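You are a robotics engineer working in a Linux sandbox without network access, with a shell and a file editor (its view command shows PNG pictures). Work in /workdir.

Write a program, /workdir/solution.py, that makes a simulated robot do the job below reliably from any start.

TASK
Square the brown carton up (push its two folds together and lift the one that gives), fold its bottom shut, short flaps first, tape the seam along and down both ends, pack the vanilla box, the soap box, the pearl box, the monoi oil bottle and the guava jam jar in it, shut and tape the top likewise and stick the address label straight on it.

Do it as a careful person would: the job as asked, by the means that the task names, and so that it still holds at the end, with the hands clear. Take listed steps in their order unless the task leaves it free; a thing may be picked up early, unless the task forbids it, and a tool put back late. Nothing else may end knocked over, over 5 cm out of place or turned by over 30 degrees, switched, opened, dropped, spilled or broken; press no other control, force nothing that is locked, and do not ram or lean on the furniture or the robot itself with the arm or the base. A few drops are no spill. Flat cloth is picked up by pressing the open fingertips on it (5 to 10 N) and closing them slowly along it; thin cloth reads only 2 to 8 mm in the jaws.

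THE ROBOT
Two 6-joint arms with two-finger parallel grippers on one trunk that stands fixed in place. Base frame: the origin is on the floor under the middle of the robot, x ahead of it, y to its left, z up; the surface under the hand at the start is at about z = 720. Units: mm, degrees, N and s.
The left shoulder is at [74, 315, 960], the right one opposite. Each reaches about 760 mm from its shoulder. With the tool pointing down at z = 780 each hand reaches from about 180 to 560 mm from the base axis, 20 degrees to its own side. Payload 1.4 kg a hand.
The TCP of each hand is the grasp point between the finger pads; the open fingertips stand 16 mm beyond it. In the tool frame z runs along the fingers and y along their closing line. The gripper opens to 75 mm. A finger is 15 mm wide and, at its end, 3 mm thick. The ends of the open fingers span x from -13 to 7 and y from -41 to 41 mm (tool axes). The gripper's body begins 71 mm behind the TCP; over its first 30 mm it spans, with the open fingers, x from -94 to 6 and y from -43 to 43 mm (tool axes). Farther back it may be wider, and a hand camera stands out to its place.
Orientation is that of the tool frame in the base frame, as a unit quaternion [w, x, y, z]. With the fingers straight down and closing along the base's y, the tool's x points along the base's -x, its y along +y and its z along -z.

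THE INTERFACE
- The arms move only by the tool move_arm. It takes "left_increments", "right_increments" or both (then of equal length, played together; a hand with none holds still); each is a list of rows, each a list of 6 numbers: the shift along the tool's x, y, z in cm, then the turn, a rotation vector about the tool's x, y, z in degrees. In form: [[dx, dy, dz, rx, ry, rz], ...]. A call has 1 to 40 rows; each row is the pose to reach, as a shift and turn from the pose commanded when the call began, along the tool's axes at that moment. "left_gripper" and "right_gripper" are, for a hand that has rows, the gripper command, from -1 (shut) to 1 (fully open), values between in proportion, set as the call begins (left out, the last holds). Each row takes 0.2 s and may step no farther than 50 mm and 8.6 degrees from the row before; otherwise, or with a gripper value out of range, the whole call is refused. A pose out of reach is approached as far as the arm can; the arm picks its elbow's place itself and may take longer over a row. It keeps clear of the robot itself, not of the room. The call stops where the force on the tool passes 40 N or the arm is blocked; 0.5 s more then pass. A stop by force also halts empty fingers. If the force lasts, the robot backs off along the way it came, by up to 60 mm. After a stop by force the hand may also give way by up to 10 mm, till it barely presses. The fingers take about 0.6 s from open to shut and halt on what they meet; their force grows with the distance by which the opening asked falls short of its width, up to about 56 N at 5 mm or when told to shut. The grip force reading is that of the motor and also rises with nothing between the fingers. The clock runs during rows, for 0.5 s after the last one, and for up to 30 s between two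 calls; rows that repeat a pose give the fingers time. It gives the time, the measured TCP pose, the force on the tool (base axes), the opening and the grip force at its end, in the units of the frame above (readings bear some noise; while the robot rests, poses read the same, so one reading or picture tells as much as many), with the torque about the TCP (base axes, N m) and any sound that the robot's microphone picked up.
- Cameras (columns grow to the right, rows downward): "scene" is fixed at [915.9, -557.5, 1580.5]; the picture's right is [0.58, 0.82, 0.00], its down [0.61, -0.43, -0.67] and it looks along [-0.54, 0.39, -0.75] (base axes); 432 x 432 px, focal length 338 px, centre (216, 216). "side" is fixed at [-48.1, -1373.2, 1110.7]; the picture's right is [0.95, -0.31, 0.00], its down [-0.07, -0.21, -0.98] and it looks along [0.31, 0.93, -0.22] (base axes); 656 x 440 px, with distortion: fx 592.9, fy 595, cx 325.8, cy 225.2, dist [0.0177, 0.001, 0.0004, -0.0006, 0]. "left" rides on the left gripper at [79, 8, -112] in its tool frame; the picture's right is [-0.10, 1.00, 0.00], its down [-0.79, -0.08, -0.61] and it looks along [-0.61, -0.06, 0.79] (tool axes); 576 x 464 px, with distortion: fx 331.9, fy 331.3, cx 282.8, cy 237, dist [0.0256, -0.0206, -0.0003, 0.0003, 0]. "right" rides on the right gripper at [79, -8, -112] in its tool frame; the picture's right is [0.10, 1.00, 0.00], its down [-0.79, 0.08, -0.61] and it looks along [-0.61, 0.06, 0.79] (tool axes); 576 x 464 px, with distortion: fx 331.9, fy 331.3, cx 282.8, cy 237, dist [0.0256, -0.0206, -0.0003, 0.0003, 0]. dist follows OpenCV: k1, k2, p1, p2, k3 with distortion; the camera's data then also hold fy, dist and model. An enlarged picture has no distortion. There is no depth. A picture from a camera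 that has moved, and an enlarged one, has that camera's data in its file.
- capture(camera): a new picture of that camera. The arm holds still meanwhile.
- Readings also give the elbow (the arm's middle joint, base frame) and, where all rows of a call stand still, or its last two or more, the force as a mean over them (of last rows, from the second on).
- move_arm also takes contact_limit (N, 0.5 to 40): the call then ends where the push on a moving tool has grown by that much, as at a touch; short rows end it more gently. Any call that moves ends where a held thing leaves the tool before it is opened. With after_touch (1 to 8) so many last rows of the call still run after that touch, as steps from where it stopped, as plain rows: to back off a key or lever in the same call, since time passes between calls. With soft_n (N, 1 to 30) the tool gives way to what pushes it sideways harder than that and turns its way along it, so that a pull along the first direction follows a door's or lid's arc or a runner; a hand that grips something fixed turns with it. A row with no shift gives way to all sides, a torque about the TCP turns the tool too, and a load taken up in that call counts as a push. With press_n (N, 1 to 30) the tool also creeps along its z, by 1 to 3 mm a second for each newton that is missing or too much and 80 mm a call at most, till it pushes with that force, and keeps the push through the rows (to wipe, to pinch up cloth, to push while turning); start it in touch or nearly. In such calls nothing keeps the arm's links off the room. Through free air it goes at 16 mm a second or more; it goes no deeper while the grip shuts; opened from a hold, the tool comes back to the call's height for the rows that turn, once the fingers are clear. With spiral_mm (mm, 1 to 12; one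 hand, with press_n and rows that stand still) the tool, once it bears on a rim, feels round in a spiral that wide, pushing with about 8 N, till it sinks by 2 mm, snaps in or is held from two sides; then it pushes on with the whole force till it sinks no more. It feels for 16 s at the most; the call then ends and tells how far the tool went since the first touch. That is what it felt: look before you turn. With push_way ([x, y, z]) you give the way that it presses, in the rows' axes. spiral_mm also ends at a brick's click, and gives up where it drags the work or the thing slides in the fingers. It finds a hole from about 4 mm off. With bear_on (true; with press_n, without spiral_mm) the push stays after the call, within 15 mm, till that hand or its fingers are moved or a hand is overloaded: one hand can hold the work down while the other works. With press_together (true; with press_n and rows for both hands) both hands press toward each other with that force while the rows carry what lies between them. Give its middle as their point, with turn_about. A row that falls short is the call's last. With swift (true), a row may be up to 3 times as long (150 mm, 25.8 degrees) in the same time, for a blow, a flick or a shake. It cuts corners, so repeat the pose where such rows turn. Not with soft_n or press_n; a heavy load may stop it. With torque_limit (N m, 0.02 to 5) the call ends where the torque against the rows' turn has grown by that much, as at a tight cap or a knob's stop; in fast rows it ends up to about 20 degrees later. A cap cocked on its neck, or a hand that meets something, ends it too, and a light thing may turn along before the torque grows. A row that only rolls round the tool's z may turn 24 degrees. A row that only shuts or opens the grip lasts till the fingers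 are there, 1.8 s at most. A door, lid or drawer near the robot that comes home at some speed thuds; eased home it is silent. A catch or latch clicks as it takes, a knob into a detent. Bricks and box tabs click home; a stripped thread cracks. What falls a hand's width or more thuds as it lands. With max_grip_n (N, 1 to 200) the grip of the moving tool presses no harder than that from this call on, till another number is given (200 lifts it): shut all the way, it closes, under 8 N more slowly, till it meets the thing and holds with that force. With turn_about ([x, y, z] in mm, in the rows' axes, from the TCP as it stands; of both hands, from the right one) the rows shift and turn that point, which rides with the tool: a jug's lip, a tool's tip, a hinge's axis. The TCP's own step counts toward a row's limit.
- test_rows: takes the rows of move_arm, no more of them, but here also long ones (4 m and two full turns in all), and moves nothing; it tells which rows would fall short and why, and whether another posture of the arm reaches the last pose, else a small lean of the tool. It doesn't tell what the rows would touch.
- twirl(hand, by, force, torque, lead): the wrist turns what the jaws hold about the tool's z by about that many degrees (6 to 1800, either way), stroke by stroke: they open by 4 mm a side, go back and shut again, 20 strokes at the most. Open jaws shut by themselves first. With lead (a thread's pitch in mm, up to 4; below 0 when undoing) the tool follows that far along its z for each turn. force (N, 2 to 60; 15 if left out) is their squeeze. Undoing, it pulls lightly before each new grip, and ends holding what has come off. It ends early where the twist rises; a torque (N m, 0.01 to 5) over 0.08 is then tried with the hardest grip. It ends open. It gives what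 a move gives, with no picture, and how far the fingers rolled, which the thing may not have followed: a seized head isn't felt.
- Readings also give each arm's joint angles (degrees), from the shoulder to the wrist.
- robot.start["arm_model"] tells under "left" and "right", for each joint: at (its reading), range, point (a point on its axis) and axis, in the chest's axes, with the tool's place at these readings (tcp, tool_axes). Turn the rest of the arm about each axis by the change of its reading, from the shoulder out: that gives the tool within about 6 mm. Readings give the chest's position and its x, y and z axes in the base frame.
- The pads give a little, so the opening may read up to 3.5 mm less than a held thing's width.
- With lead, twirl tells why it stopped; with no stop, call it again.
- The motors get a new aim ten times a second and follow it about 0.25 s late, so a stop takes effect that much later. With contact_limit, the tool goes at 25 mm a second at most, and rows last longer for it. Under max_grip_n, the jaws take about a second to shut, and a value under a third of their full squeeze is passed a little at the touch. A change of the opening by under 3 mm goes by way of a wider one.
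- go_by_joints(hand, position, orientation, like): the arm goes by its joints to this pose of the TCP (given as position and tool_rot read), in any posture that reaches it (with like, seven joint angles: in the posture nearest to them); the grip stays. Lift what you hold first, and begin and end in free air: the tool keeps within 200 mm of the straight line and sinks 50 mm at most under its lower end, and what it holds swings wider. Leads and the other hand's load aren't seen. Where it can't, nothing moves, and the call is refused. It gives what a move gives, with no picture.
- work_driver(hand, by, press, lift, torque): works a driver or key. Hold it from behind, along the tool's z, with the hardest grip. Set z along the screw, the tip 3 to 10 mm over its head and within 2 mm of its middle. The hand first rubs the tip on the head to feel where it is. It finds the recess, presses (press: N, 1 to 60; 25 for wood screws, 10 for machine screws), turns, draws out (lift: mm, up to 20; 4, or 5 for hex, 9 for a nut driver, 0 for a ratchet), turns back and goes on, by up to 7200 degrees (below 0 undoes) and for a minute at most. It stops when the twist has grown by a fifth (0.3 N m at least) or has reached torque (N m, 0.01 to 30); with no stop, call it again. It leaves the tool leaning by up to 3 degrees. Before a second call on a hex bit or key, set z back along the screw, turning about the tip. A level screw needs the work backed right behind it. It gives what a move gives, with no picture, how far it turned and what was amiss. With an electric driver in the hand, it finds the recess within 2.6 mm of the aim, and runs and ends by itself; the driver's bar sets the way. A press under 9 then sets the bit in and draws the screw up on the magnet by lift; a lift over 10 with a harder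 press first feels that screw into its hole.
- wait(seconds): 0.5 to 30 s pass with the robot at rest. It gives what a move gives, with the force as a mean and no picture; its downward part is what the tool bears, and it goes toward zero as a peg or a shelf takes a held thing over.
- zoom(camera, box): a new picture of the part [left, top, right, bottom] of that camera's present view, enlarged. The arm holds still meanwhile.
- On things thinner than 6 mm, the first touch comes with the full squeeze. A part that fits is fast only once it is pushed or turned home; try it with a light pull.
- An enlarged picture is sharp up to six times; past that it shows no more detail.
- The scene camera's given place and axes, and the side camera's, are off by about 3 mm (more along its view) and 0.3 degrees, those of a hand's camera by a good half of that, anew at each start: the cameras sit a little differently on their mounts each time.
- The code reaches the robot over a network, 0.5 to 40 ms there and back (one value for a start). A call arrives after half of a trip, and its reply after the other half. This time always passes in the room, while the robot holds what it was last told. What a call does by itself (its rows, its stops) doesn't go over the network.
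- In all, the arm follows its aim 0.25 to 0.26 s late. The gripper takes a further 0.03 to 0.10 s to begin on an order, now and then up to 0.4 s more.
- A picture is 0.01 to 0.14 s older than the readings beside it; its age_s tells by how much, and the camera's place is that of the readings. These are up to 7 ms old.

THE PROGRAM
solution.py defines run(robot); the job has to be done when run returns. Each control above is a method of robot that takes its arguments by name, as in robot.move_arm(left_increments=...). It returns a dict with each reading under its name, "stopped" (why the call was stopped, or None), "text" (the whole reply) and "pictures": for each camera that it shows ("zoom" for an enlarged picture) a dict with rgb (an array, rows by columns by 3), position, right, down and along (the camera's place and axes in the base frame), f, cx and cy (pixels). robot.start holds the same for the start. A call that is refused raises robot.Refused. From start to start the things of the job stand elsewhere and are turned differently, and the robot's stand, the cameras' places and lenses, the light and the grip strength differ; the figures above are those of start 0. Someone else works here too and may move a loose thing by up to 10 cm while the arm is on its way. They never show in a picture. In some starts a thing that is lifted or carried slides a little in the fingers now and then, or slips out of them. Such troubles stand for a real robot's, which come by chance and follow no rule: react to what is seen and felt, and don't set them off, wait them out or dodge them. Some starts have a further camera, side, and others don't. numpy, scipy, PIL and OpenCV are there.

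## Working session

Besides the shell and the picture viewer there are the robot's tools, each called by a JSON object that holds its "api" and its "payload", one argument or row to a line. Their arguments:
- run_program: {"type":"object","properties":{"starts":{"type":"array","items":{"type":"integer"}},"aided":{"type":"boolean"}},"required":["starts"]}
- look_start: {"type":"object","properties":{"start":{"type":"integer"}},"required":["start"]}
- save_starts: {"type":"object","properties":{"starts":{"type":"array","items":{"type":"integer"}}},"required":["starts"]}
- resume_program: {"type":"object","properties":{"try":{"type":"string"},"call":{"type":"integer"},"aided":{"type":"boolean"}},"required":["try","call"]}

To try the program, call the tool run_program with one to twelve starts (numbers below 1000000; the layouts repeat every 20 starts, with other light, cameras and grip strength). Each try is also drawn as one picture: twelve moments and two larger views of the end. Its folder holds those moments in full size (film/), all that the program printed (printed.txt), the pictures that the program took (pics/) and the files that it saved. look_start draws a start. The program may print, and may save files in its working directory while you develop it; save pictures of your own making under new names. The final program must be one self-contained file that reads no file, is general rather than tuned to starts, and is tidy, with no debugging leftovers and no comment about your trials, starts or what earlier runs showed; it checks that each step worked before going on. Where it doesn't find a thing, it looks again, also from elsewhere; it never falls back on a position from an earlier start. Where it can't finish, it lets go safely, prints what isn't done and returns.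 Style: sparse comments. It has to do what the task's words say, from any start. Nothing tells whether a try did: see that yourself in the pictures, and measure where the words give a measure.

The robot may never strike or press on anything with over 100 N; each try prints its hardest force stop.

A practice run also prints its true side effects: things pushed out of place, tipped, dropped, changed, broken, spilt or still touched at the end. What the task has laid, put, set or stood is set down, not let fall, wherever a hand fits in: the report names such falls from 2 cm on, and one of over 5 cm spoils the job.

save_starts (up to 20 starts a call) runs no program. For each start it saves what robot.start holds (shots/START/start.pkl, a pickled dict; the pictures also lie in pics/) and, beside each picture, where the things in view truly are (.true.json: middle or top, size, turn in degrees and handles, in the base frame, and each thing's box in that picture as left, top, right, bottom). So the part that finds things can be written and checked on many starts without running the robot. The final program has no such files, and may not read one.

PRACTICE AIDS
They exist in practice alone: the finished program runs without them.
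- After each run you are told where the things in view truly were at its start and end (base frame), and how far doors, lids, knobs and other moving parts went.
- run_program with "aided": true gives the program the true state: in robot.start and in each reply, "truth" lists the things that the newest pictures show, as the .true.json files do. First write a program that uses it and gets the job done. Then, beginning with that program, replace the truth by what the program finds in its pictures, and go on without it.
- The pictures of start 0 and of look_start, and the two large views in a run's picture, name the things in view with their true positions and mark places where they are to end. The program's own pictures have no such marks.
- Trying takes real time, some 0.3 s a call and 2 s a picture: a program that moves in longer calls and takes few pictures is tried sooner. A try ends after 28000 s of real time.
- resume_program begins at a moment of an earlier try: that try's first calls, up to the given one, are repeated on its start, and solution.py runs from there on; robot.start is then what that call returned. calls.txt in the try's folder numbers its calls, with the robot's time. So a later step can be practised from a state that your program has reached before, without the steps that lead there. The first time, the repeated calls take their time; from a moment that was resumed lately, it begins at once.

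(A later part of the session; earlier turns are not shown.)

{"api": "run_program", "payload": {
  "starts": [210,211,212,213,214,215,216,217,218,219,220,221]
}}

```text
start 210: the program ran to its end; ended at 1146 s after 695 calls; force stops 0; side effects: none; picture: runs/083_start210/film.png
truly, at the start (base frame, mm): brown carton middle [505.0, 35.0, 722.0], turned -90.0 degrees; vanilla box middle [536.0, -583.0, 733.0], turned 71.0 degrees; brown carton inside top [455.0, 35.0, 808.0], turned -90.0 degrees; soap box middle [494.0, 249.0, 734.0], turned 0.0 degrees; pearl box middle [551.0, 334.0, 737.0], turned 149.0 degrees; monoi oil bottle middle [359.0, 257.0, 759.0], turned -14.0 degrees; guava jam jar middle [441.0, 359.0, 753.0], turned -56.0 degrees; address label middle [665.0, 295.0, 795.0], turned -90.0 degrees; brown carton back bottom flap middle [406.0, -135.0, 732.0], turned to 0.0 degrees (shut 90.0, open 0.0); brown carton right bottom flap middle [410.0, -170.0, 725.0], turned to -0.0 degrees (shut 90.0, open 0.0); brown carton front bottom flap middle [406.0, 35.0, 722.0], turned to 0.0 degrees (shut 90.0, open 0.0); brown carton back wall middle [505.0, -135.0, 732.0], turned to 178.0 degrees (shut 90.0, open 0.0); brown carton left bottom flap middle [410.0, 70.0, 729.0], turned to 0.0 degrees (shut 90.0, open 0.0); brown carton right wall middle [505.0, -170.0, 725.0], turned to 2.0 degrees (shut 90.0, open 0.0); brown carton left wall middle [505.0, 70.0, 729.0], turned to 2.0 degrees (shut 90.0, open 0.0); brown carton back top flap middle [604.0, -135.0, 732.0], turned to 0.0 degrees (shut 90.0, open 0.0)
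truly, at the end (base frame, mm): brown carton middle [456.0, -137.0, 777.0], turned -173.0 degrees; vanilla box middle [393.0, -10.0, 740.0], turned 5.0 degrees; brown carton inside top [445.0, -51.0, 728.0], turned -173.0 degrees; soap box middle [514.0, -1.0, 741.0], turned 6.0 degrees; pearl box middle [516.0, -68.0, 745.0], turned -173.0 degrees; monoi oil bottle middle [432.0, -92.0, 762.0], turned -51.0 degrees; guava jam jar middle [455.0, -48.0, 756.0], turned -58.0 degrees; address label middle [440.0, -11.0, 835.0], turned -84.0 degrees; blue tape gun middle [484.0, -374.0, 749.0], turned 9.0 degrees
truly, parts that move: brown carton back bottom flap turns from 90 (shut) to 0 (open) degrees: 0 at the start, 0 to 90.3 on the way, 90 at the end; brown carton right bottom flap turns from 90 (shut) to 0 (open) degrees: -0 at the start, -0 to 153.2 on the way, 89.7 at the end; brown carton front bottom flap turns from 90 (shut) to 0 (open) degrees: 0 at the start, -3.3 to 90.3 on the way, 90 at the end; brown carton back wall turns from 90 (shut) to 0 (open) degrees: 178 at the start, 45 to 178 on the way, 92.2 at the end; brown carton left bottom flap turns from 90 (shut) to 0 (open) degrees: 0 at the start, 0 to 146.5 on the way, 89.7 at the end; brown carton right wall turns from 90 (shut) to 0 (open) degrees: 2 at the start, 2 to 135 on the way, 87.8 at the end; brown carton left wall turns from 90 (shut) to 0 (open) degrees: 2 at the start, 2 to 96 on the way, 87.8 at the end; brown carton back top flap turns from 90 (shut) to 0 (open) degrees: 0 at the start, -2.2 to 90.3 on the way, 90.3 at the end
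The parcel is packed, taped and labelled.

start 211: the program ran to its end; ended at 1116 s after 670 calls; force stops 0; side effects: none; picture: runs/083_start211/film.png
truly, at the start (base frame, mm): brown carton middle [377.0, 29.0, 722.0], turned -94.0 degrees; vanilla box middle [484.0, -526.0, 733.0], turned -48.0 degrees; brown carton inside top [328.0, 33.0, 808.0], turned -94.0 degrees; soap box middle [467.0, 229.0, 734.0], turned -14.0 degrees; pearl box middle [507.0, 386.0, 737.0], turned -12.0 degrees; monoi oil bottle middle [431.0, 461.0, 759.0], turned 40.0 degrees; guava jam jar middle [286.0, 310.0, 753.0], turned 147.0 degrees; address label middle [602.0, 300.0, 795.0], turned -75.0 degrees; blue tape gun middle [515.0, -370.0, 749.0], turned 6.0 degrees; brown carton left bottom flap middle [285.0, 71.0, 729.0], turned to 0.0 degrees (shut 90.0, open 0.0); brown carton left wall middle [380.0, 64.0, 729.0], turned to 2.0 degrees (shut 90.0, open 0.0); brown carton right bottom flap middle [268.0, -168.0, 725.0], turned to -0.0 degrees (shut 90.0, open 0.0); brown carton right wall middle [362.0, -176.0, 725.0], turned to 2.0 degrees (shut 90.0, open 0.0); brown carton front bottom flap middle [279.0, 36.0, 722.0], turned to 0.0 degrees (shut 90.0, open 0.0); label feeder middle [628.0, 307.0, 757.0], turned -75.0 degrees; brown carton back wall middle [365.0, -140.0, 732.0], turned to 178.0 degrees (shut 90.0, open 0.0)
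truly, at the end (base frame, mm): brown carton middle [413.0, -129.0, 777.0], turned -165.0 degrees; vanilla box middle [329.0, -15.0, 740.0], turned -165.0 degrees; brown carton inside top [391.0, -45.0, 728.0], turned -165.0 degrees; soap box middle [453.0, 13.0, 741.0], turned 12.0 degrees; pearl box middle [463.0, -54.0, 745.0], turned 16.0 degrees; monoi oil bottle middle [392.0, -90.0, 762.0], turned 31.0 degrees; guava jam jar middle [401.0, -45.0, 756.0], turned 160.0 degrees; address label middle [375.0, -18.0, 836.0], turned -82.0 degrees; blue tape gun middle [511.0, -373.0, 749.0], turned 5.0 degrees
truly, parts that move: brown carton left bottom flap turns from 90 (shut) to 0 (open) degrees: 0 at the start, 0 to 147.1 on the way, 89.7 at the end; brown carton left wall turns from 90 (shut) to 0 (open) degrees: 2 at the start, 2 to 135 on the way, 87.7 at the end; brown carton right bottom flap turns from 90 (shut) to 0 (open) degrees: -0 at the start, -0 to 149.9 on the way, 89.7 at the end; brown carton right wall turns from 90 (shut) to 0 (open) degrees: 2 at the start, 2 to 135 on the way, 87.7 at the end; brown carton front bottom flap turns from 90 (shut) to 0 (open) degrees: 0 at the start, -2.7 to 90.3 on the way, 90 at the end; brown carton back wall turns from 90 (shut) to 0 (open) degrees: 178 at the start, 45 to 178 on the way, 92.3 at the end; brown carton left top flap turns from 90 (shut) to 0 (open) degrees: 0 at the start, 0 to 140.3 on the way, 90 at the end; brown carton front top flap turns from 90 (shut) to 0 (open) degrees: 0 at the start, -1 to 90.3 on the way, 90.1 at the end
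The parcel is packed, taped and labelled.

start 212: the program ran to its end; ended at 1129 s after 674 calls; force stops 1, the hardest at 40 N; side effects: none; picture: runs/083_start212/film.png
truly, at the start (base frame, mm): brown carton middle [526.0, 164.0, 722.0], turned -86.0 degrees; vanilla box middle [695.0, -404.0, 733.0], turned -11.0 degrees; brown carton inside top [476.0, 161.0, 808.0], turned -86.0 degrees; soap box middle [402.0, 373.0, 734.0], turned -72.0 degrees; pearl box middle [525.0, 455.0, 737.0], turned -62.0 degrees; monoi oil bottle middle [633.0, 560.0, 759.0], turned 39.0 degrees; guava jam jar middle [458.0, 541.0, 753.0], turned 1.0 degrees; address label middle [666.0, 385.0, 795.0], turned -82.0 degrees; brown carton back bottom flap middle [438.0, -12.0, 732.0], turned to 0.0 degrees (shut 90.0, open 0.0); brown carton right bottom flap middle [445.0, -47.0, 725.0], turned to -0.0 degrees (shut 90.0, open 0.0); brown carton front bottom flap middle [427.0, 158.0, 722.0], turned to 0.0 degrees (shut 90.0, open 0.0); brown carton left bottom flap middle [429.0, 193.0, 729.0], turned to 0.0 degrees (shut 90.0, open 0.0); brown carton back wall middle [537.0, -5.0, 732.0], turned to 178.0 degrees (shut 90.0, open 0.0); brown carton right wall middle [539.0, -41.0, 725.0], turned to 2.0 degrees (shut 90.0, open 0.0); brown carton left wall middle [524.0, 199.0, 729.0], turned to 2.0 degrees (shut 90.0, open 0.0); brown carton back top flap middle [636.0, 1.0, 732.0], turned to 0.0 degrees (shut 90.0, open 0.0)
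truly, at the end (base frame, mm): brown carton middle [441.0, -170.0, 777.0], turned -171.0 degrees; vanilla box middle [392.0, -44.0, 740.0], turned -171.0 degrees; brown carton inside top [428.0, -84.0, 728.0], turned -171.0 degrees; soap box middle [496.0, -35.0, 741.0], turned 6.0 degrees; pearl box middle [503.0, -102.0, 745.0], turned -80.0 degrees; monoi oil bottle middle [429.0, -130.0, 762.0], turned -8.0 degrees; guava jam jar middle [439.0, -86.0, 756.0], turned -20.0 degrees; address label middle [421.0, -57.0, 835.0], turned -86.0 degrees; brown carton right top flap middle [347.0, -95.0, 829.0], turned to 90.0 degrees (shut 90.0, open 0.0); brown carton front top flap middle [435.0, -127.0, 833.0], turned to 90.1 degrees (shut 90.0, open 0.0); brown carton right wall middle [305.0, -103.0, 777.0], turned to 87.7 degrees (shut 90.0, open 0.0)
truly, parts that move: brown carton back bottom flap turns from 90 (shut) to 0 (open) degrees: 0 at the start, 0 to 90.3 on the way, 90 at the end; brown carton right bottom flap turns from 90 (shut) to 0 (open) degrees: -0 at the start, -0 to 149 on the way, 89.7 at the end; brown carton front bottom flap turns from 90 (shut) to 0 (open) degrees: 0 at the start, -2.8 to 90.3 on the way, 90 at the end; brown carton left bottom flap turns from 90 (shut) to 0 (open) degrees: 0 at the start, 0 to 148.1 on the way, 89.7 at the end; brown carton back wall turns from 90 (shut) to 0 (open) degrees: 178 at the start, 45 to 178 on the way, 92.3 at the end; brown carton right wall turns from 90 (shut) to 0 (open) degrees: 2 at the start, 2 to 135 on the way, 87.7 at the end; brown carton left wall turns from 90 (shut) to 0 (open) degrees: 2 at the start, 2 to 93.1 on the way, 87.7 at the end; brown carton back top flap turns from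 90 (shut) to 0 (open) degrees: 0 at the start, -0.7 to 90.3 on the way, 90.3 at the end
The parcel is packed, taped and labelled.

start 213: the program ran to its end; ended at 1042 s after 656 calls; force stops 1, the hardest at 40 N; side effects: none; picture: runs/083_start213/film.png
truly, at the start (base frame, mm): brown carton middle [489.0, 162.0, 722.0], turned -92.0 degrees; vanilla box middle [442.0, -368.0, 733.0], turned 18.0 degrees; brown carton inside top [440.0, 164.0, 808.0], turned -92.0 degrees; soap box middle [390.0, 581.0, 734.0], turned -33.0 degrees; pearl box middle [418.0, 381.0, 737.0], turned -83.0 degrees; monoi oil bottle middle [298.0, 550.0, 759.0], turned 159.0 degrees; guava jam jar middle [552.0, 568.0, 753.0], turned -32.0 degrees; address label middle [603.0, 442.0, 795.0], turned -100.0 degrees; blue tape gun middle [544.0, -216.0, 749.0], turned 14.0 degrees; brown carton right bottom flap middle [388.0, -40.0, 725.0], turned to -0.0 degrees (shut 90.0, open 0.0); brown carton back bottom flap middle [385.0, -5.0, 732.0], turned to 0.0 degrees (shut 90.0, open 0.0); brown carton right wall middle [483.0, -43.0, 725.0], turned to 2.0 degrees (shut 90.0, open 0.0); brown carton back wall middle [484.0, -8.0, 732.0], turned to 178.0 degrees (shut 90.0, open 0.0)
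truly, at the end (base frame, mm): brown carton middle [426.0, -161.0, 777.0], turned -172.0 degrees; vanilla box middle [360.0, -42.0, 740.0], turned -171.0 degrees; brown carton inside top [413.0, -76.0, 728.0], turned -172.0 degrees; soap box middle [479.0, -26.0, 741.0], turned 9.0 degrees; pearl box middle [491.0, -93.0, 745.0], turned -81.0 degrees; monoi oil bottle middle [410.0, -121.0, 762.0], turned 121.0 degrees; guava jam jar middle [425.0, -76.0, 758.0], turned -23.0 degrees; address label middle [413.0, -33.0, 835.0], turned -83.0 degrees; red tea towel middle [455.0, -719.0, 744.0]; brown carton front top flap middle [420.0, -119.0, 833.0], turned to 90.0 degrees (shut 90.0, open 0.0); brown carton right top flap middle [332.0, -86.0, 829.0], turned to 90.0 degrees (shut 90.0, open 0.0)
truly, parts that move: brown carton right bottom flap turns from 90 (shut) to 0 (open) degrees: -0 at the start, -0 to 149.8 on the way, 89.7 at the end; brown carton back bottom flap turns from 90 (shut) to 0 (open) degrees: 0 at the start, 0 to 90.3 on the way, 90 at the end; brown carton right wall turns from 90 (shut) to 0 (open) degrees: 2 at the start, 2 to 135 on the way, 87.7 at the end; brown carton back wall turns from 90 (shut) to 0 (open) degrees: 178 at the start, 45 to 178 on the way, 92.3 at the end; brown carton front bottom flap turns from 90 (shut) to 0 (open) degrees: 0 at the start, -2.8 to 90.3 on the way, 90 at the end; brown carton left bottom flap turns from 90 (shut) to 0 (open) degrees: 0 at the start, 0 to 148.5 on the way, 89.7 at the end; brown carton left wall turns from 90 (shut) to 0 (open) degrees: 2 at the start, 2 to 135 on the way, 87.7 at the end; brown carton left top flap turns from 90 (shut) to 0 (open) degrees: 0 at the start, 0 to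 140.3 on the way, 90 at the end
The parcel is packed, taped and labelled.

start 214: the program ran to its end; ended at 1060 s after 642 calls; force stops 0; side effects: none; picture: runs/083_start214/film.png
truly, at the start (base frame, mm): brown carton middle [405.0, 135.0, 722.0], turned -90.0 degrees; vanilla box middle [443.0, -448.0, 733.0], turned -175.0 degrees; brown carton inside top [355.0, 135.0, 808.0], turned -90.0 degrees; soap box middle [390.0, 370.0, 734.0], turned 161.0 degrees; pearl box middle [384.0, 453.0, 737.0], turned 45.0 degrees; monoi oil bottle middle [288.0, 351.0, 759.0], turned -175.0 degrees; guava jam jar middle [378.0, 536.0, 753.0], turned 124.0 degrees; address label middle [565.0, 395.0, 795.0], turned -90.0 degrees; blue tape gun middle [424.0, -271.0, 749.0], turned 10.0 degrees; brown carton left bottom flap middle [310.0, 170.0, 729.0], turned to 0.0 degrees (shut 90.0, open 0.0); brown carton left wall middle [405.0, 170.0, 729.0], turned to 2.0 degrees (shut 90.0, open 0.0); brown carton front bottom flap middle [306.0, 135.0, 722.0], turned to 0.0 degrees (shut 90.0, open 0.0); brown carton right bottom flap middle [310.0, -70.0, 725.0], turned to -0.0 degrees (shut 90.0, open 0.0); brown carton left top flap middle [500.0, 170.0, 729.0], turned to 0.0 degrees (shut 90.0, open 0.0); brown carton right wall middle [405.0, -70.0, 725.0], turned to 2.0 degrees (shut 90.0, open 0.0); label feeder middle [591.0, 395.0, 757.0], turned -90.0 degrees
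truly, at the end (base frame, mm): brown carton middle [440.0, -170.0, 777.0], turned -172.0 degrees; vanilla box middle [377.0, -53.0, 740.0], turned 11.0 degrees; brown carton inside top [428.0, -84.0, 728.0], turned -172.0 degrees; soap box middle [496.0, -33.0, 741.0], turned -173.0 degrees; pearl box middle [511.0, -101.0, 745.0], turned -172.0 degrees; monoi oil bottle middle [426.0, -128.0, 762.0], turned -180.0 degrees; guava jam jar middle [438.0, -84.0, 756.0], turned 179.0 degrees; address label middle [428.0, -39.0, 835.0], turned -82.0 degrees; blue tape gun middle [415.0, -271.0, 749.0], turned 9.0 degrees; red tea towel middle [405.0, -769.0, 744.0]; brown carton right top flap middle [347.0, -95.0, 829.0], turned to 90.0 degrees (shut 90.0, open 0.0); brown carton front top flap middle [434.0, -127.0, 833.0], turned to 90.1 degrees (shut 90.0, open 0.0); brown carton right wall middle [304.0, -102.0, 777.0], turned to 87.8 degrees (shut 90.0, open 0.0)
truly, parts that move: brown carton left bottom flap turns from 90 (shut) to 0 (open) degrees: 0 at the start, 0 to 145.5 on the way, 89.7 at the end; brown carton left wall turns from 90 (shut) to 0 (open) degrees: 2 at the start, 2 to 96.7 on the way, 87.8 at the end; brown carton front bottom flap turns from 90 (shut) to 0 (open) degrees: 0 at the start, -2.7 to 90.3 on the way, 90 at the end; brown carton right bottom flap turns from 90 (shut) to 0 (open) degrees: -0 at the start, -0 to 149.7 on the way, 89.7 at the end; brown carton left top flap turns from 90 (shut) to 0 (open) degrees: 0 at the start, 0 to 140.3 on the way, 90 at the end; brown carton right wall turns from 90 (shut) to 0 (open) degrees: 2 at the start, 2 to 135 on the way, 87.8 at the end; brown carton front top flap turns from 90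 (shut) to 0 (open) degrees: 0 at the start, -1.9 to 90.3 on the way, 90.1 at the end; brown carton back bottom flap turns from 90 (shut) to 0 (open) degrees: 0 at the start, 0 to 90.3 on the way, 90 at the end
The parcel is packed, taped and labelled.

start 215: the program ran to its end; ended at 984 s after 615 calls; force stops 0; side effects: none; picture: runs/083_start215/film.png
truly, at the start (base frame, mm): brown carton middle [347.0, 112.0, 722.0], turned -82.0 degrees; vanilla box middle [510.0, -451.0, 733.0], turned -13.0 degrees; brown carton inside top [298.0, 105.0, 808.0], turned -82.0 degrees; soap box middle [366.0, 527.0, 734.0], turned -6.0 degrees; pearl box middle [442.0, 397.0, 737.0], turned 23.0 degrees; monoi oil bottle middle [514.0, 269.0, 759.0], turned 136.0 degrees; guava jam jar middle [309.0, 413.0, 753.0], turned 110.0 degrees; address label middle [588.0, 422.0, 795.0], turned -82.0 degrees; brown carton back bottom flap middle [274.0, -70.0, 732.0], turned to 0.0 degrees (shut 90.0, open 0.0); brown carton front bottom flap middle [249.0, 98.0, 722.0], turned to 0.0 degrees (shut 90.0, open 0.0); brown carton left bottom flap middle [248.0, 133.0, 729.0], turned to 0.0 degrees (shut 90.0, open 0.0); brown carton back wall middle [372.0, -56.0, 732.0], turned to 178.0 degrees (shut 90.0, open 0.0); brown carton left wall middle [342.0, 147.0, 729.0], turned to 2.0 degrees (shut 90.0, open 0.0); brown carton back top flap middle [469.0, -42.0, 732.0], turned to 0.0 degrees (shut 90.0, open 0.0); brown carton front top flap middle [445.0, 126.0, 722.0], turned to 0.0 degrees (shut 90.0, open 0.0); brown carton left top flap middle [436.0, 161.0, 729.0], turned to 0.0 degrees (shut 90.0, open 0.0)
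truly, at the end (base frame, mm): brown carton middle [427.0, -48.0, 777.0], turned 175.0 degrees; vanilla box middle [402.0, 93.0, 740.0], turned 175.0 degrees; brown carton inside top [434.0, 39.0, 728.0], turned 175.0 degrees; soap box middle [502.0, 67.0, 741.0], turned -5.0 degrees; pearl box middle [501.0, 2.0, 745.0], turned -2.0 degrees; monoi oil bottle middle [415.0, -1.0, 762.0], turned -178.0 degrees; guava jam jar middle [438.0, 37.0, 756.0], turned 80.0 degrees; address label middle [438.0, 76.0, 835.0], turned -95.0 degrees; blue tape gun middle [446.0, -253.0, 749.0], turned 6.0 degrees; red tea towel middle [405.0, -769.0, 744.0]
truly, parts that move: brown carton back bottom flap turns from 90 (shut) to 0 (open) degrees: 0 at the start, -2.2 to 90.3 on the way, 90 at the end; brown carton front bottom flap turns from 90 (shut) to 0 (open) degrees: 0 at the start, -2.8 to 90.3 on the way, 90 at the end; brown carton left bottom flap turns from 90 (shut) to 0 (open) degrees: 0 at the start, 0 to 148.7 on the way, 89.7 at the end; brown carton back wall turns from 90 (shut) to 0 (open) degrees: 178 at the start, 45 to 178 on the way, 92.3 at the end; brown carton left wall turns from 90 (shut) to 0 (open) degrees: 2 at the start, 2 to 135 on the way, 87.7 at the end; brown carton back top flap turns from 90 (shut) to 0 (open) degrees: 0 at the start, -0.4 to 90.3 on the way, 90.2 at the end; brown carton front top flap turns from 90 (shut) to 0 (open) degrees: 0 at the start, -1.1 to 90.3 on the way, 90.1 at the end; brown carton left top flap turns from 90 (shut) to 0 (open) degrees: 0 at the start, 0 to 140.4 on the way, 89.9 at the end
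The parcel is packed, taped and labelled.

start 216: the program ran to its end; ended at 1060 s after 696 calls; force stops 0; side effects: none; picture: runs/083_start216/film.png
truly, at the start (base frame, mm): brown carton middle [419.0, 83.0, 722.0], turned -75.0 degrees; vanilla box middle [449.0, -514.0, 733.0], turned 174.0 degrees; brown carton inside top [371.0, 71.0, 808.0], turned -75.0 degrees; soap box middle [415.0, 277.0, 734.0], turned 32.0 degrees; pearl box middle [507.0, 471.0, 737.0], turned 108.0 degrees; monoi oil bottle middle [341.0, 410.0, 759.0], turned -64.0 degrees; guava jam jar middle [327.0, 326.0, 753.0], turned 104.0 degrees; address label middle [614.0, 391.0, 795.0], turned -112.0 degrees; brown carton front bottom flap middle [324.0, 58.0, 722.0], turned to 0.0 degrees (shut 90.0, open 0.0); brown carton left bottom flap middle [319.0, 93.0, 729.0], turned to 0.0 degrees (shut 90.0, open 0.0); brown carton back bottom flap middle [367.0, -106.0, 732.0], turned to 0.0 degrees (shut 90.0, open 0.0); brown carton left wall middle [410.0, 117.0, 729.0], turned to 2.0 degrees (shut 90.0, open 0.0); brown carton back wall middle [462.0, -81.0, 732.0], turned to 178.0 degrees (shut 90.0, open 0.0); brown carton left top flap middle [502.0, 141.0, 729.0], turned to 0.0 degrees (shut 90.0, open 0.0); brown carton front top flap middle [515.0, 108.0, 722.0], turned to 0.0 degrees (shut 90.0, open 0.0); brown carton back top flap middle [558.0, -56.0, 732.0], turned to 0.0 degrees (shut 90.0, open 0.0)
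truly, at the end (base frame, mm): brown carton middle [407.0, -46.0, 777.0], turned 166.0 degrees; vanilla box middle [397.0, 98.0, 740.0], turned -14.0 degrees; brown carton inside top [428.0, 38.0, 728.0], turned 166.0 degrees; soap box middle [508.0, 60.0, 741.0], turned -14.0 degrees; pearl box middle [489.0, -3.0, 745.0], turned 168.0 degrees; monoi oil bottle middle [419.0, -3.0, 762.0], turned -100.0 degrees; guava jam jar middle [438.0, 34.0, 758.0], turned 85.0 degrees; address label middle [438.0, 81.0, 835.0], turned -100.0 degrees; blue tape gun middle [474.0, -287.0, 749.0], turned 5.0 degrees
truly, parts that move: brown carton front bottom flap turns from 90 (shut) to 0 (open) degrees: 0 at the start, -3.1 to 90.3 on the way, 90 at the end; brown carton left bottom flap turns from 90 (shut) to 0 (open) degrees: 0 at the start, 0 to 151.3 on the way, 89.7 at the end; brown carton back bottom flap turns from 90 (shut) to 0 (open) degrees: 0 at the start, 0 to 90.3 on the way, 90 at the end; brown carton left wall turns from 90 (shut) to 0 (open) degrees: 2 at the start, 2 to 135 on the way, 87.8 at the end; brown carton back wall turns from 90 (shut) to 0 (open) degrees: 178 at the start, 45 to 178 on the way, 92.2 at the end; brown carton left top flap turns from 90 (shut) to 0 (open) degrees: 0 at the start, 0 to 140.3 on the way, 90 at the end; brown carton front top flap turns from 90 (shut) to 0 (open) degrees: 0 at the start, -3.3 to 90.3 on the way, 90.1 at the end; brown carton back top flap turns from 90 (shut) to 0 (open) degrees: 0 at the start, -2.3 to 90.3 on the way, 90.2 at the end
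The parcel is packed, taped and labelled.

start 217: the program ran to its end; ended at 1062 s after 633 calls; force stops 0; side effects: none; picture: runs/083_start217/film.png
truly, at the start (base frame, mm): brown carton middle [455.0, 85.0, 722.0], turned -90.0 degrees; vanilla box middle [559.0, -510.0, 733.0], turned 115.0 degrees; brown carton inside top [405.0, 85.0, 808.0], turned -90.0 degrees; soap box middle [381.0, 477.0, 734.0], turned 73.0 degrees; pearl box middle [520.0, 387.0, 737.0], turned -96.0 degrees; monoi oil bottle middle [480.0, 459.0, 759.0], turned -82.0 degrees; guava jam jar middle [317.0, 262.0, 753.0], turned 155.0 degrees; address label middle [615.0, 345.0, 795.0], turned -90.0 degrees; blue tape gun middle [474.0, -321.0, 749.0], turned 10.0 degrees; brown carton right bottom flap middle [360.0, -120.0, 725.0], turned to -0.0 degrees (shut 90.0, open 0.0); brown carton back bottom flap middle [356.0, -85.0, 732.0], turned to 0.0 degrees (shut 90.0, open 0.0); brown carton right wall middle [455.0, -120.0, 725.0], turned to 2.0 degrees (shut 90.0, open 0.0); brown carton back wall middle [455.0, -85.0, 732.0], turned to 178.0 degrees (shut 90.0, open 0.0)
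truly, at the end (base frame, mm): brown carton middle [444.0, -173.0, 777.0], turned -177.0 degrees; vanilla box middle [386.0, -46.0, 740.0], turned 3.0 degrees; brown carton inside top [440.0, -86.0, 728.0], turned -177.0 degrees; soap box middle [513.0, -54.0, 741.0], turned 3.0 degrees; pearl box middle [510.0, -121.0, 745.0], turned 4.0 degrees; monoi oil bottle middle [433.0, -137.0, 762.0], turned -150.0 degrees; guava jam jar middle [451.0, -96.0, 756.0], turned 141.0 degrees; address label middle [440.0, -45.0, 835.0], turned -87.0 degrees; blue tape gun middle [465.0, -317.0, 749.0], turned 9.0 degrees; brown carton front top flap middle [442.0, -130.0, 833.0], turned to 90.1 degrees (shut 90.0, open 0.0); brown carton right top flap middle [358.0, -89.0, 828.0], turned to 91.9 degrees (shut 90.0, open 0.0)
truly, parts that move: brown carton right bottom flap turns from 90 (shut) to 0 (open) degrees: -0 at the start, -0 to 149.3 on the way, 89.7 at the end; brown carton back bottom flap turns from 90 (shut) to 0 (open) degrees: 0 at the start, 0 to 90.3 on the way, 90 at the end; brown carton right wall turns from 90 (shut) to 0 (open) degrees: 2 at the start, 2 to 135 on the way, 87.8 at the end; brown carton back wall turns from 90 (shut) to 0 (open) degrees: 178 at the start, 45 to 178 on the way, 92.2 at the end; brown carton front bottom flap turns from 90 (shut) to 0 (open) degrees: 0 at the start, -2.7 to 90.3 on the way, 90 at the end; brown carton left bottom flap turns from 90 (shut) to 0 (open) degrees: 0 at the start, 0 to 147.7 on the way, 89.7 at the end; brown carton left wall turns from 90 (shut) to 0 (open) degrees: 2 at the start, 2 to 95 on the way, 87.8 at the end; brown carton left top flap turns from 90 (shut) to 0 (open) degrees: 0 at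 the start, 0 to 140.3 on the way, 90 at the end
The parcel is packed, taped and labelled.

start 218: the program ran to its end; ended at 861 s after 512 calls; force stops 0; side effects: none; picture: runs/083_start218/film.png
truly, at the start (base frame, mm): brown carton middle [417.0, 116.0, 722.0], turned -111.0 degrees; vanilla box middle [309.0, -454.0, 733.0], turned 77.0 degrees; brown carton inside top [371.0, 134.0, 808.0], turned -111.0 degrees; soap box middle [356.0, 349.0, 734.0], turned 100.0 degrees; pearl box middle [460.0, 411.0, 737.0], turned 33.0 degrees; monoi oil bottle middle [282.0, 317.0, 759.0], turned -46.0 degrees; guava jam jar middle [297.0, 518.0, 753.0], turned -67.0 degrees; address label middle [593.0, 430.0, 795.0], turned -120.0 degrees; brown carton back bottom flap middle [265.0, -8.0, 732.0], turned to 0.0 degrees (shut 90.0, open 0.0); brown carton right bottom flap middle [256.0, -42.0, 725.0], turned to -0.0 degrees (shut 90.0, open 0.0); brown carton back wall middle [357.0, -43.0, 732.0], turned to 178.0 degrees (shut 90.0, open 0.0); brown carton left bottom flap middle [340.0, 183.0, 729.0], turned to 0.0 degrees (shut 90.0, open 0.0); brown carton front bottom flap middle [324.0, 151.0, 722.0], turned to 0.0 degrees (shut 90.0, open 0.0); brown carton back top flap middle [450.0, -77.0, 732.0], turned to 0.0 degrees (shut 90.0, open 0.0); brown carton left wall middle [429.0, 149.0, 729.0], turned to 2.0 degrees (shut 90.0, open 0.0); brown carton front top flap middle [510.0, 82.0, 722.0], turned to 0.0 degrees (shut 90.0, open 0.0)
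truly, at the end (base frame, mm): brown carton middle [437.0, -35.0, 861.0], turned -173.0 degrees; vanilla box middle [309.0, -454.0, 733.0], turned 77.0 degrees; brown carton inside top [448.0, -121.0, 911.0], turned -173.0 degrees; soap box middle [356.0, 349.0, 734.0], turned 100.0 degrees; pearl box middle [460.0, 411.0, 737.0], turned 33.0 degrees; monoi oil bottle middle [282.0, 317.0, 759.0], turned -46.0 degrees; guava jam jar middle [297.0, 518.0, 753.0], turned -67.0 degrees; address label middle [593.0, 430.0, 795.0], turned -120.0 degrees; brown carton back wall middle [453.0, -208.0, 861.0], turned to 91.9 degrees (shut 90.0, open 0.0); brown carton right wall middle [324.0, -137.0, 861.0], turned to 88.1 degrees (shut 90.0, open 0.0); brown carton right bottom flap middle [367.0, -133.0, 912.0], turned to 91.6 degrees (shut 90.0, open 0.0); brown carton back bottom flap middle [448.0, -165.0, 917.0], turned to 90.3 degrees (shut 90.0, open 0.0); blue tape gun middle [427.0, -286.0, 749.0], turned 5.0 degrees; brown carton back top flap middle [453.0, -207.0, 763.0], turned to 1.0 degrees (shut 90.0, open 0.0); red tea towel middle [405.0, -769.0, 744.0]; brown carton right top flap middle [324.0, -137.0, 767.0], turned to 0.0 degrees (shut 90.0, open 0.0)
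truly, parts that move: brown carton back bottom flap turns from 90 (shut) to 0 (open) degrees: 0 at the start, -2.5 to 90.3 on the way, 90.3 at the end; brown carton right bottom flap turns from 90 (shut) to 0 (open) degrees: -0 at the start, -0 to 152.4 on the way, 91.6 at the end; brown carton back wall turns from 90 (shut) to 0 (open) degrees: 178 at the start, 45 to 178 on the way, 91.9 at the end; brown carton left bottom flap turns from 90 (shut) to 0 (open) degrees: 0 at the start, 0 to 149.7 on the way, 90.6 at the end; brown carton front bottom flap turns from 90 (shut) to 0 (open) degrees: 0 at the start, -2.8 to 90.3 on the way, 90.2 at the end; brown carton back top flap turns from 90 (shut) to 0 (open) degrees: 0 at the start, 0 to 7.1 on the way, 1 at the end; brown carton left wall turns from 90 (shut) to 0 (open) degrees: 2 at the start, 2 to 135 on the way, 88.1 at the end; brown carton front top flap turns from 90 (shut) to 0 (open) degrees: 0 at the start, -4.5 to 2.5 on the way, -1.7 at the end
Stopped: the seam is not taped from end to end. Not done: taping the bottom, packing, shutting the top, taping the top, labelling.

start 219: the program ran to its end; ended at 1041 s after 634 calls; force stops 0; side effects: none; picture: runs/083_start219/film.png
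truly, at the start (base frame, mm): brown carton middle [520.0, 117.0, 722.0], turned -80.0 degrees; vanilla box middle [628.0, -448.0, 733.0], turned -26.0 degrees; brown carton inside top [471.0, 109.0, 808.0], turned -80.0 degrees; soap box middle [512.0, 307.0, 734.0], turned 75.0 degrees; pearl box middle [534.0, 437.0, 737.0], turned -109.0 degrees; monoi oil bottle middle [407.0, 263.0, 759.0], turned 103.0 degrees; guava jam jar middle [443.0, 396.0, 753.0], turned 89.0 degrees; address label middle [689.0, 418.0, 795.0], turned -89.0 degrees; brown carton back bottom flap middle [452.0, -67.0, 732.0], turned to 0.0 degrees (shut 90.0, open 0.0); brown carton front bottom flap middle [422.0, 100.0, 722.0], turned to 0.0 degrees (shut 90.0, open 0.0); brown carton right bottom flap middle [462.0, -101.0, 725.0], turned to -0.0 degrees (shut 90.0, open 0.0); brown carton left bottom flap middle [420.0, 135.0, 729.0], turned to 0.0 degrees (shut 90.0, open 0.0); brown carton back wall middle [549.0, -50.0, 732.0], turned to 178.0 degrees (shut 90.0, open 0.0); brown carton right wall middle [556.0, -85.0, 725.0], turned to 2.0 degrees (shut 90.0, open 0.0); brown carton left wall middle [513.0, 152.0, 729.0], turned to 2.0 degrees (shut 90.0, open 0.0)
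truly, at the end (base frame, mm): brown carton middle [432.0, -175.0, 777.0], turned -171.0 degrees; vanilla box middle [376.0, -56.0, 740.0], turned -172.0 degrees; brown carton inside top [419.0, -89.0, 728.0], turned -171.0 degrees; soap box middle [492.0, -43.0, 741.0], turned -171.0 degrees; pearl box middle [491.0, -112.0, 745.0], turned -172.0 degrees; monoi oil bottle middle [434.0, -138.0, 762.0], turned 118.0 degrees; guava jam jar middle [434.0, -94.0, 758.0], turned 87.0 degrees; address label middle [411.0, -62.0, 835.0], turned -87.0 degrees
truly, parts that move: brown carton back bottom flap turns from 90 (shut) to 0 (open) degrees: 0 at the start, -2.1 to 90.3 on the way, 90 at the end; brown carton front bottom flap turns from 90 (shut) to 0 (open) degrees: 0 at the start, -2.7 to 90.3 on the way, 90 at the end; brown carton right bottom flap turns from 90 (shut) to 0 (open) degrees: -0 at the start, -0 to 145.4 on the way, 89.7 at the end; brown carton left bottom flap turns from 90 (shut) to 0 (open) degrees: 0 at the start, 0 to 152.5 on the way, 89.7 at the end; brown carton back wall turns from 90 (shut) to 0 (open) degrees: 178 at the start, 45 to 178 on the way, 92.3 at the end; brown carton right wall turns from 90 (shut) to 0 (open) degrees: 2 at the start, 2 to 135 on the way, 87.7 at the end; brown carton left wall turns from 90 (shut) to 0 (open) degrees: 2 at the start, 2 to 93.2 on the way, 87.7 at the end; brown carton left top flap turns from 90 (shut) to 0 (open) degrees: 0 at the start, 0 to 140.3 on the way, 90 at the end
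The parcel is packed, taped and labelled.

start 220: the program ran to its end; ended at 940 s after 586 calls; force stops 0; side effects: none; picture: runs/083_start220/film.png
truly, at the start (base frame, mm): brown carton middle [405.0, 35.0, 722.0], turned -90.0 degrees; vanilla box middle [488.0, -574.0, 733.0], turned 179.0 degrees; brown carton inside top [355.0, 35.0, 808.0], turned -90.0 degrees; soap box middle [349.0, 301.0, 734.0], turned -39.0 degrees; pearl box middle [313.0, 402.0, 737.0], turned 36.0 degrees; monoi oil bottle middle [242.0, 315.0, 759.0], turned 64.0 degrees; guava jam jar middle [444.0, 419.0, 753.0], turned -56.0 degrees; address label middle [565.0, 295.0, 795.0], turned -90.0 degrees; brown carton back bottom flap middle [306.0, -135.0, 732.0], turned to 0.0 degrees (shut 90.0, open 0.0); brown carton front bottom flap middle [306.0, 35.0, 722.0], turned to 0.0 degrees (shut 90.0, open 0.0); brown carton left bottom flap middle [310.0, 70.0, 729.0], turned to 0.0 degrees (shut 90.0, open 0.0); brown carton back wall middle [405.0, -135.0, 732.0], turned to 178.0 degrees (shut 90.0, open 0.0); brown carton left wall middle [405.0, 70.0, 729.0], turned to 2.0 degrees (shut 90.0, open 0.0); brown carton left top flap middle [500.0, 70.0, 729.0], turned to 0.0 degrees (shut 90.0, open 0.0); brown carton back top flap middle [504.0, -135.0, 732.0], turned to 0.0 degrees (shut 90.0, open 0.0); label feeder middle [591.0, 295.0, 757.0], turned -90.0 degrees
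truly, at the end (base frame, mm): brown carton middle [442.0, -170.0, 777.0], turned -171.0 degrees; vanilla box middle [375.0, -46.0, 740.0], turned 9.0 degrees; brown carton inside top [429.0, -84.0, 728.0], turned -171.0 degrees; soap box middle [500.0, -35.0, 741.0], turned 9.0 degrees; pearl box middle [511.0, -100.0, 745.0], turned 100.0 degrees; monoi oil bottle middle [435.0, -125.0, 762.0], turned 41.0 degrees; guava jam jar middle [439.0, -82.0, 756.0], turned -67.0 degrees; address label middle [423.0, -49.0, 835.0], turned -85.0 degrees; blue tape gun middle [419.0, -375.0, 749.0], turned 11.0 degrees; brown carton right top flap middle [348.0, -96.0, 829.0], turned to 90.8 degrees (shut 90.0, open 0.0); brown carton front top flap middle [436.0, -127.0, 833.0], turned to 90.1 degrees (shut 90.0, open 0.0); brown carton right wall middle [305.0, -104.0, 777.0], turned to 87.9 degrees (shut 90.0, open 0.0)
truly, parts that move: brown carton back bottom flap turns from 90 (shut) to 0 (open) degrees: 0 at the start, 0 to 90.3 on the way, 90 at the end; brown carton front bottom flap turns from 90 (shut) to 0 (open) degrees: 0 at the start, -2.6 to 90.3 on the way, 90 at the end; brown carton left bottom flap turns from 90 (shut) to 0 (open) degrees: 0 at the start, 0 to 149.7 on the way, 89.7 at the end; brown carton back wall turns from 90 (shut) to 0 (open) degrees: 178 at the start, 45 to 178 on the way, 92.1 at the end; brown carton left wall turns from 90 (shut) to 0 (open) degrees: 2 at the start, 2 to 135 on the way, 87.9 at the end; brown carton left top flap turns from 90 (shut) to 0 (open) degrees: 0 at the start, 0 to 140.3 on the way, 90 at the end; brown carton back top flap turns from 90 (shut) to 0 (open) degrees: 0 at the start, -0.2 to 90.3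 on the way, 90.3 at the end; brown carton front top flap turns from 90 (shut) to 0 (open) degrees: 0 at the start, -1.6 to 90.3 on the way, 90.1 at the end
The parcel is packed, taped and labelled.

start 221: the program ran to its end; ended at 1028 s after 636 calls; force stops 0; side effects: none; picture: runs/083_start221/film.png
truly, at the start (base frame, mm): brown carton middle [355.0, -15.0, 722.0], turned -90.0 degrees; vanilla box middle [448.0, -581.0, 733.0], turned 2.0 degrees; brown carton inside top [305.0, -15.0, 808.0], turned -90.0 degrees; soap box middle [385.0, 188.0, 734.0], turned 98.0 degrees; pearl box middle [334.0, 296.0, 737.0], turned 106.0 degrees; monoi oil bottle middle [276.0, 212.0, 759.0], turned -108.0 degrees; guava jam jar middle [409.0, 378.0, 753.0], turned -61.0 degrees; address label middle [515.0, 245.0, 795.0], turned -90.0 degrees; blue tape gun middle [374.0, -421.0, 749.0], turned 10.0 degrees; brown carton right bottom flap middle [260.0, -220.0, 725.0], turned to -0.0 degrees (shut 90.0, open 0.0); brown carton right wall middle [355.0, -220.0, 725.0], turned to 2.0 degrees (shut 90.0, open 0.0); brown carton back bottom flap middle [256.0, -185.0, 732.0], turned to 0.0 degrees (shut 90.0, open 0.0); brown carton back wall middle [355.0, -185.0, 732.0], turned to 178.0 degrees (shut 90.0, open 0.0); brown carton right top flap middle [450.0, -220.0, 725.0], turned to -0.0 degrees (shut 90.0, open 0.0); brown carton back top flap middle [454.0, -185.0, 732.0], turned to 0.0 degrees (shut 90.0, open 0.0)
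truly, at the end (base frame, mm): brown carton middle [401.0, -47.0, 777.0], turned 175.0 degrees; vanilla box middle [365.0, 85.0, 740.0], turned 175.0 degrees; brown carton inside top [408.0, 39.0, 728.0], turned 175.0 degrees; soap box middle [487.0, 69.0, 741.0], turned 175.0 degrees; pearl box middle [474.0, 2.0, 745.0], turned 175.0 degrees; monoi oil bottle middle [402.0, -5.0, 763.0], turned -116.0 degrees; guava jam jar middle [412.0, 35.0, 756.0], turned -84.0 degrees; address label middle [414.0, 78.0, 835.0], turned -95.0 degrees; blue tape gun middle [360.0, -426.0, 749.0], turned 9.0 degrees
truly, parts that move: brown carton right bottom flap turns from 90 (shut) to 0 (open) degrees: -0 at the start, -0 to 151.4 on the way, 89.7 at the end; brown carton right wall turns from 90 (shut) to 0 (open) degrees: 2 at the start, 2 to 135 on the way, 87.7 at the end; brown carton back bottom flap turns from 90 (shut) to 0 (open) degrees: 0 at the start, 0 to 90.3 on the way, 90 at the end; brown carton back wall turns from 90 (shut) to 0 (open) degrees: 178 at the start, 45 to 178 on the way, 92.3 at the end; brown carton right top flap turns from 90 (shut) to 0 (open) degrees: -0 at the start, -0 to 147.1 on the way, 90 at the end; brown carton back top flap turns from 90 (shut) to 0 (open) degrees: 0 at the start, -0.3 to 90.3 on the way, 90.2 at the end; brown carton left bottom flap turns from 90 (shut) to 0 (open) degrees: 0 at the start, 0 to 148.2 on the way, 89.7 at the end; brown carton left wall turns from 90 (shut) to 0 (open) degrees: 2 at the start, 2 to 135 on the way, 87.7 at the end
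The parcel is packed, taped and labelled.
```

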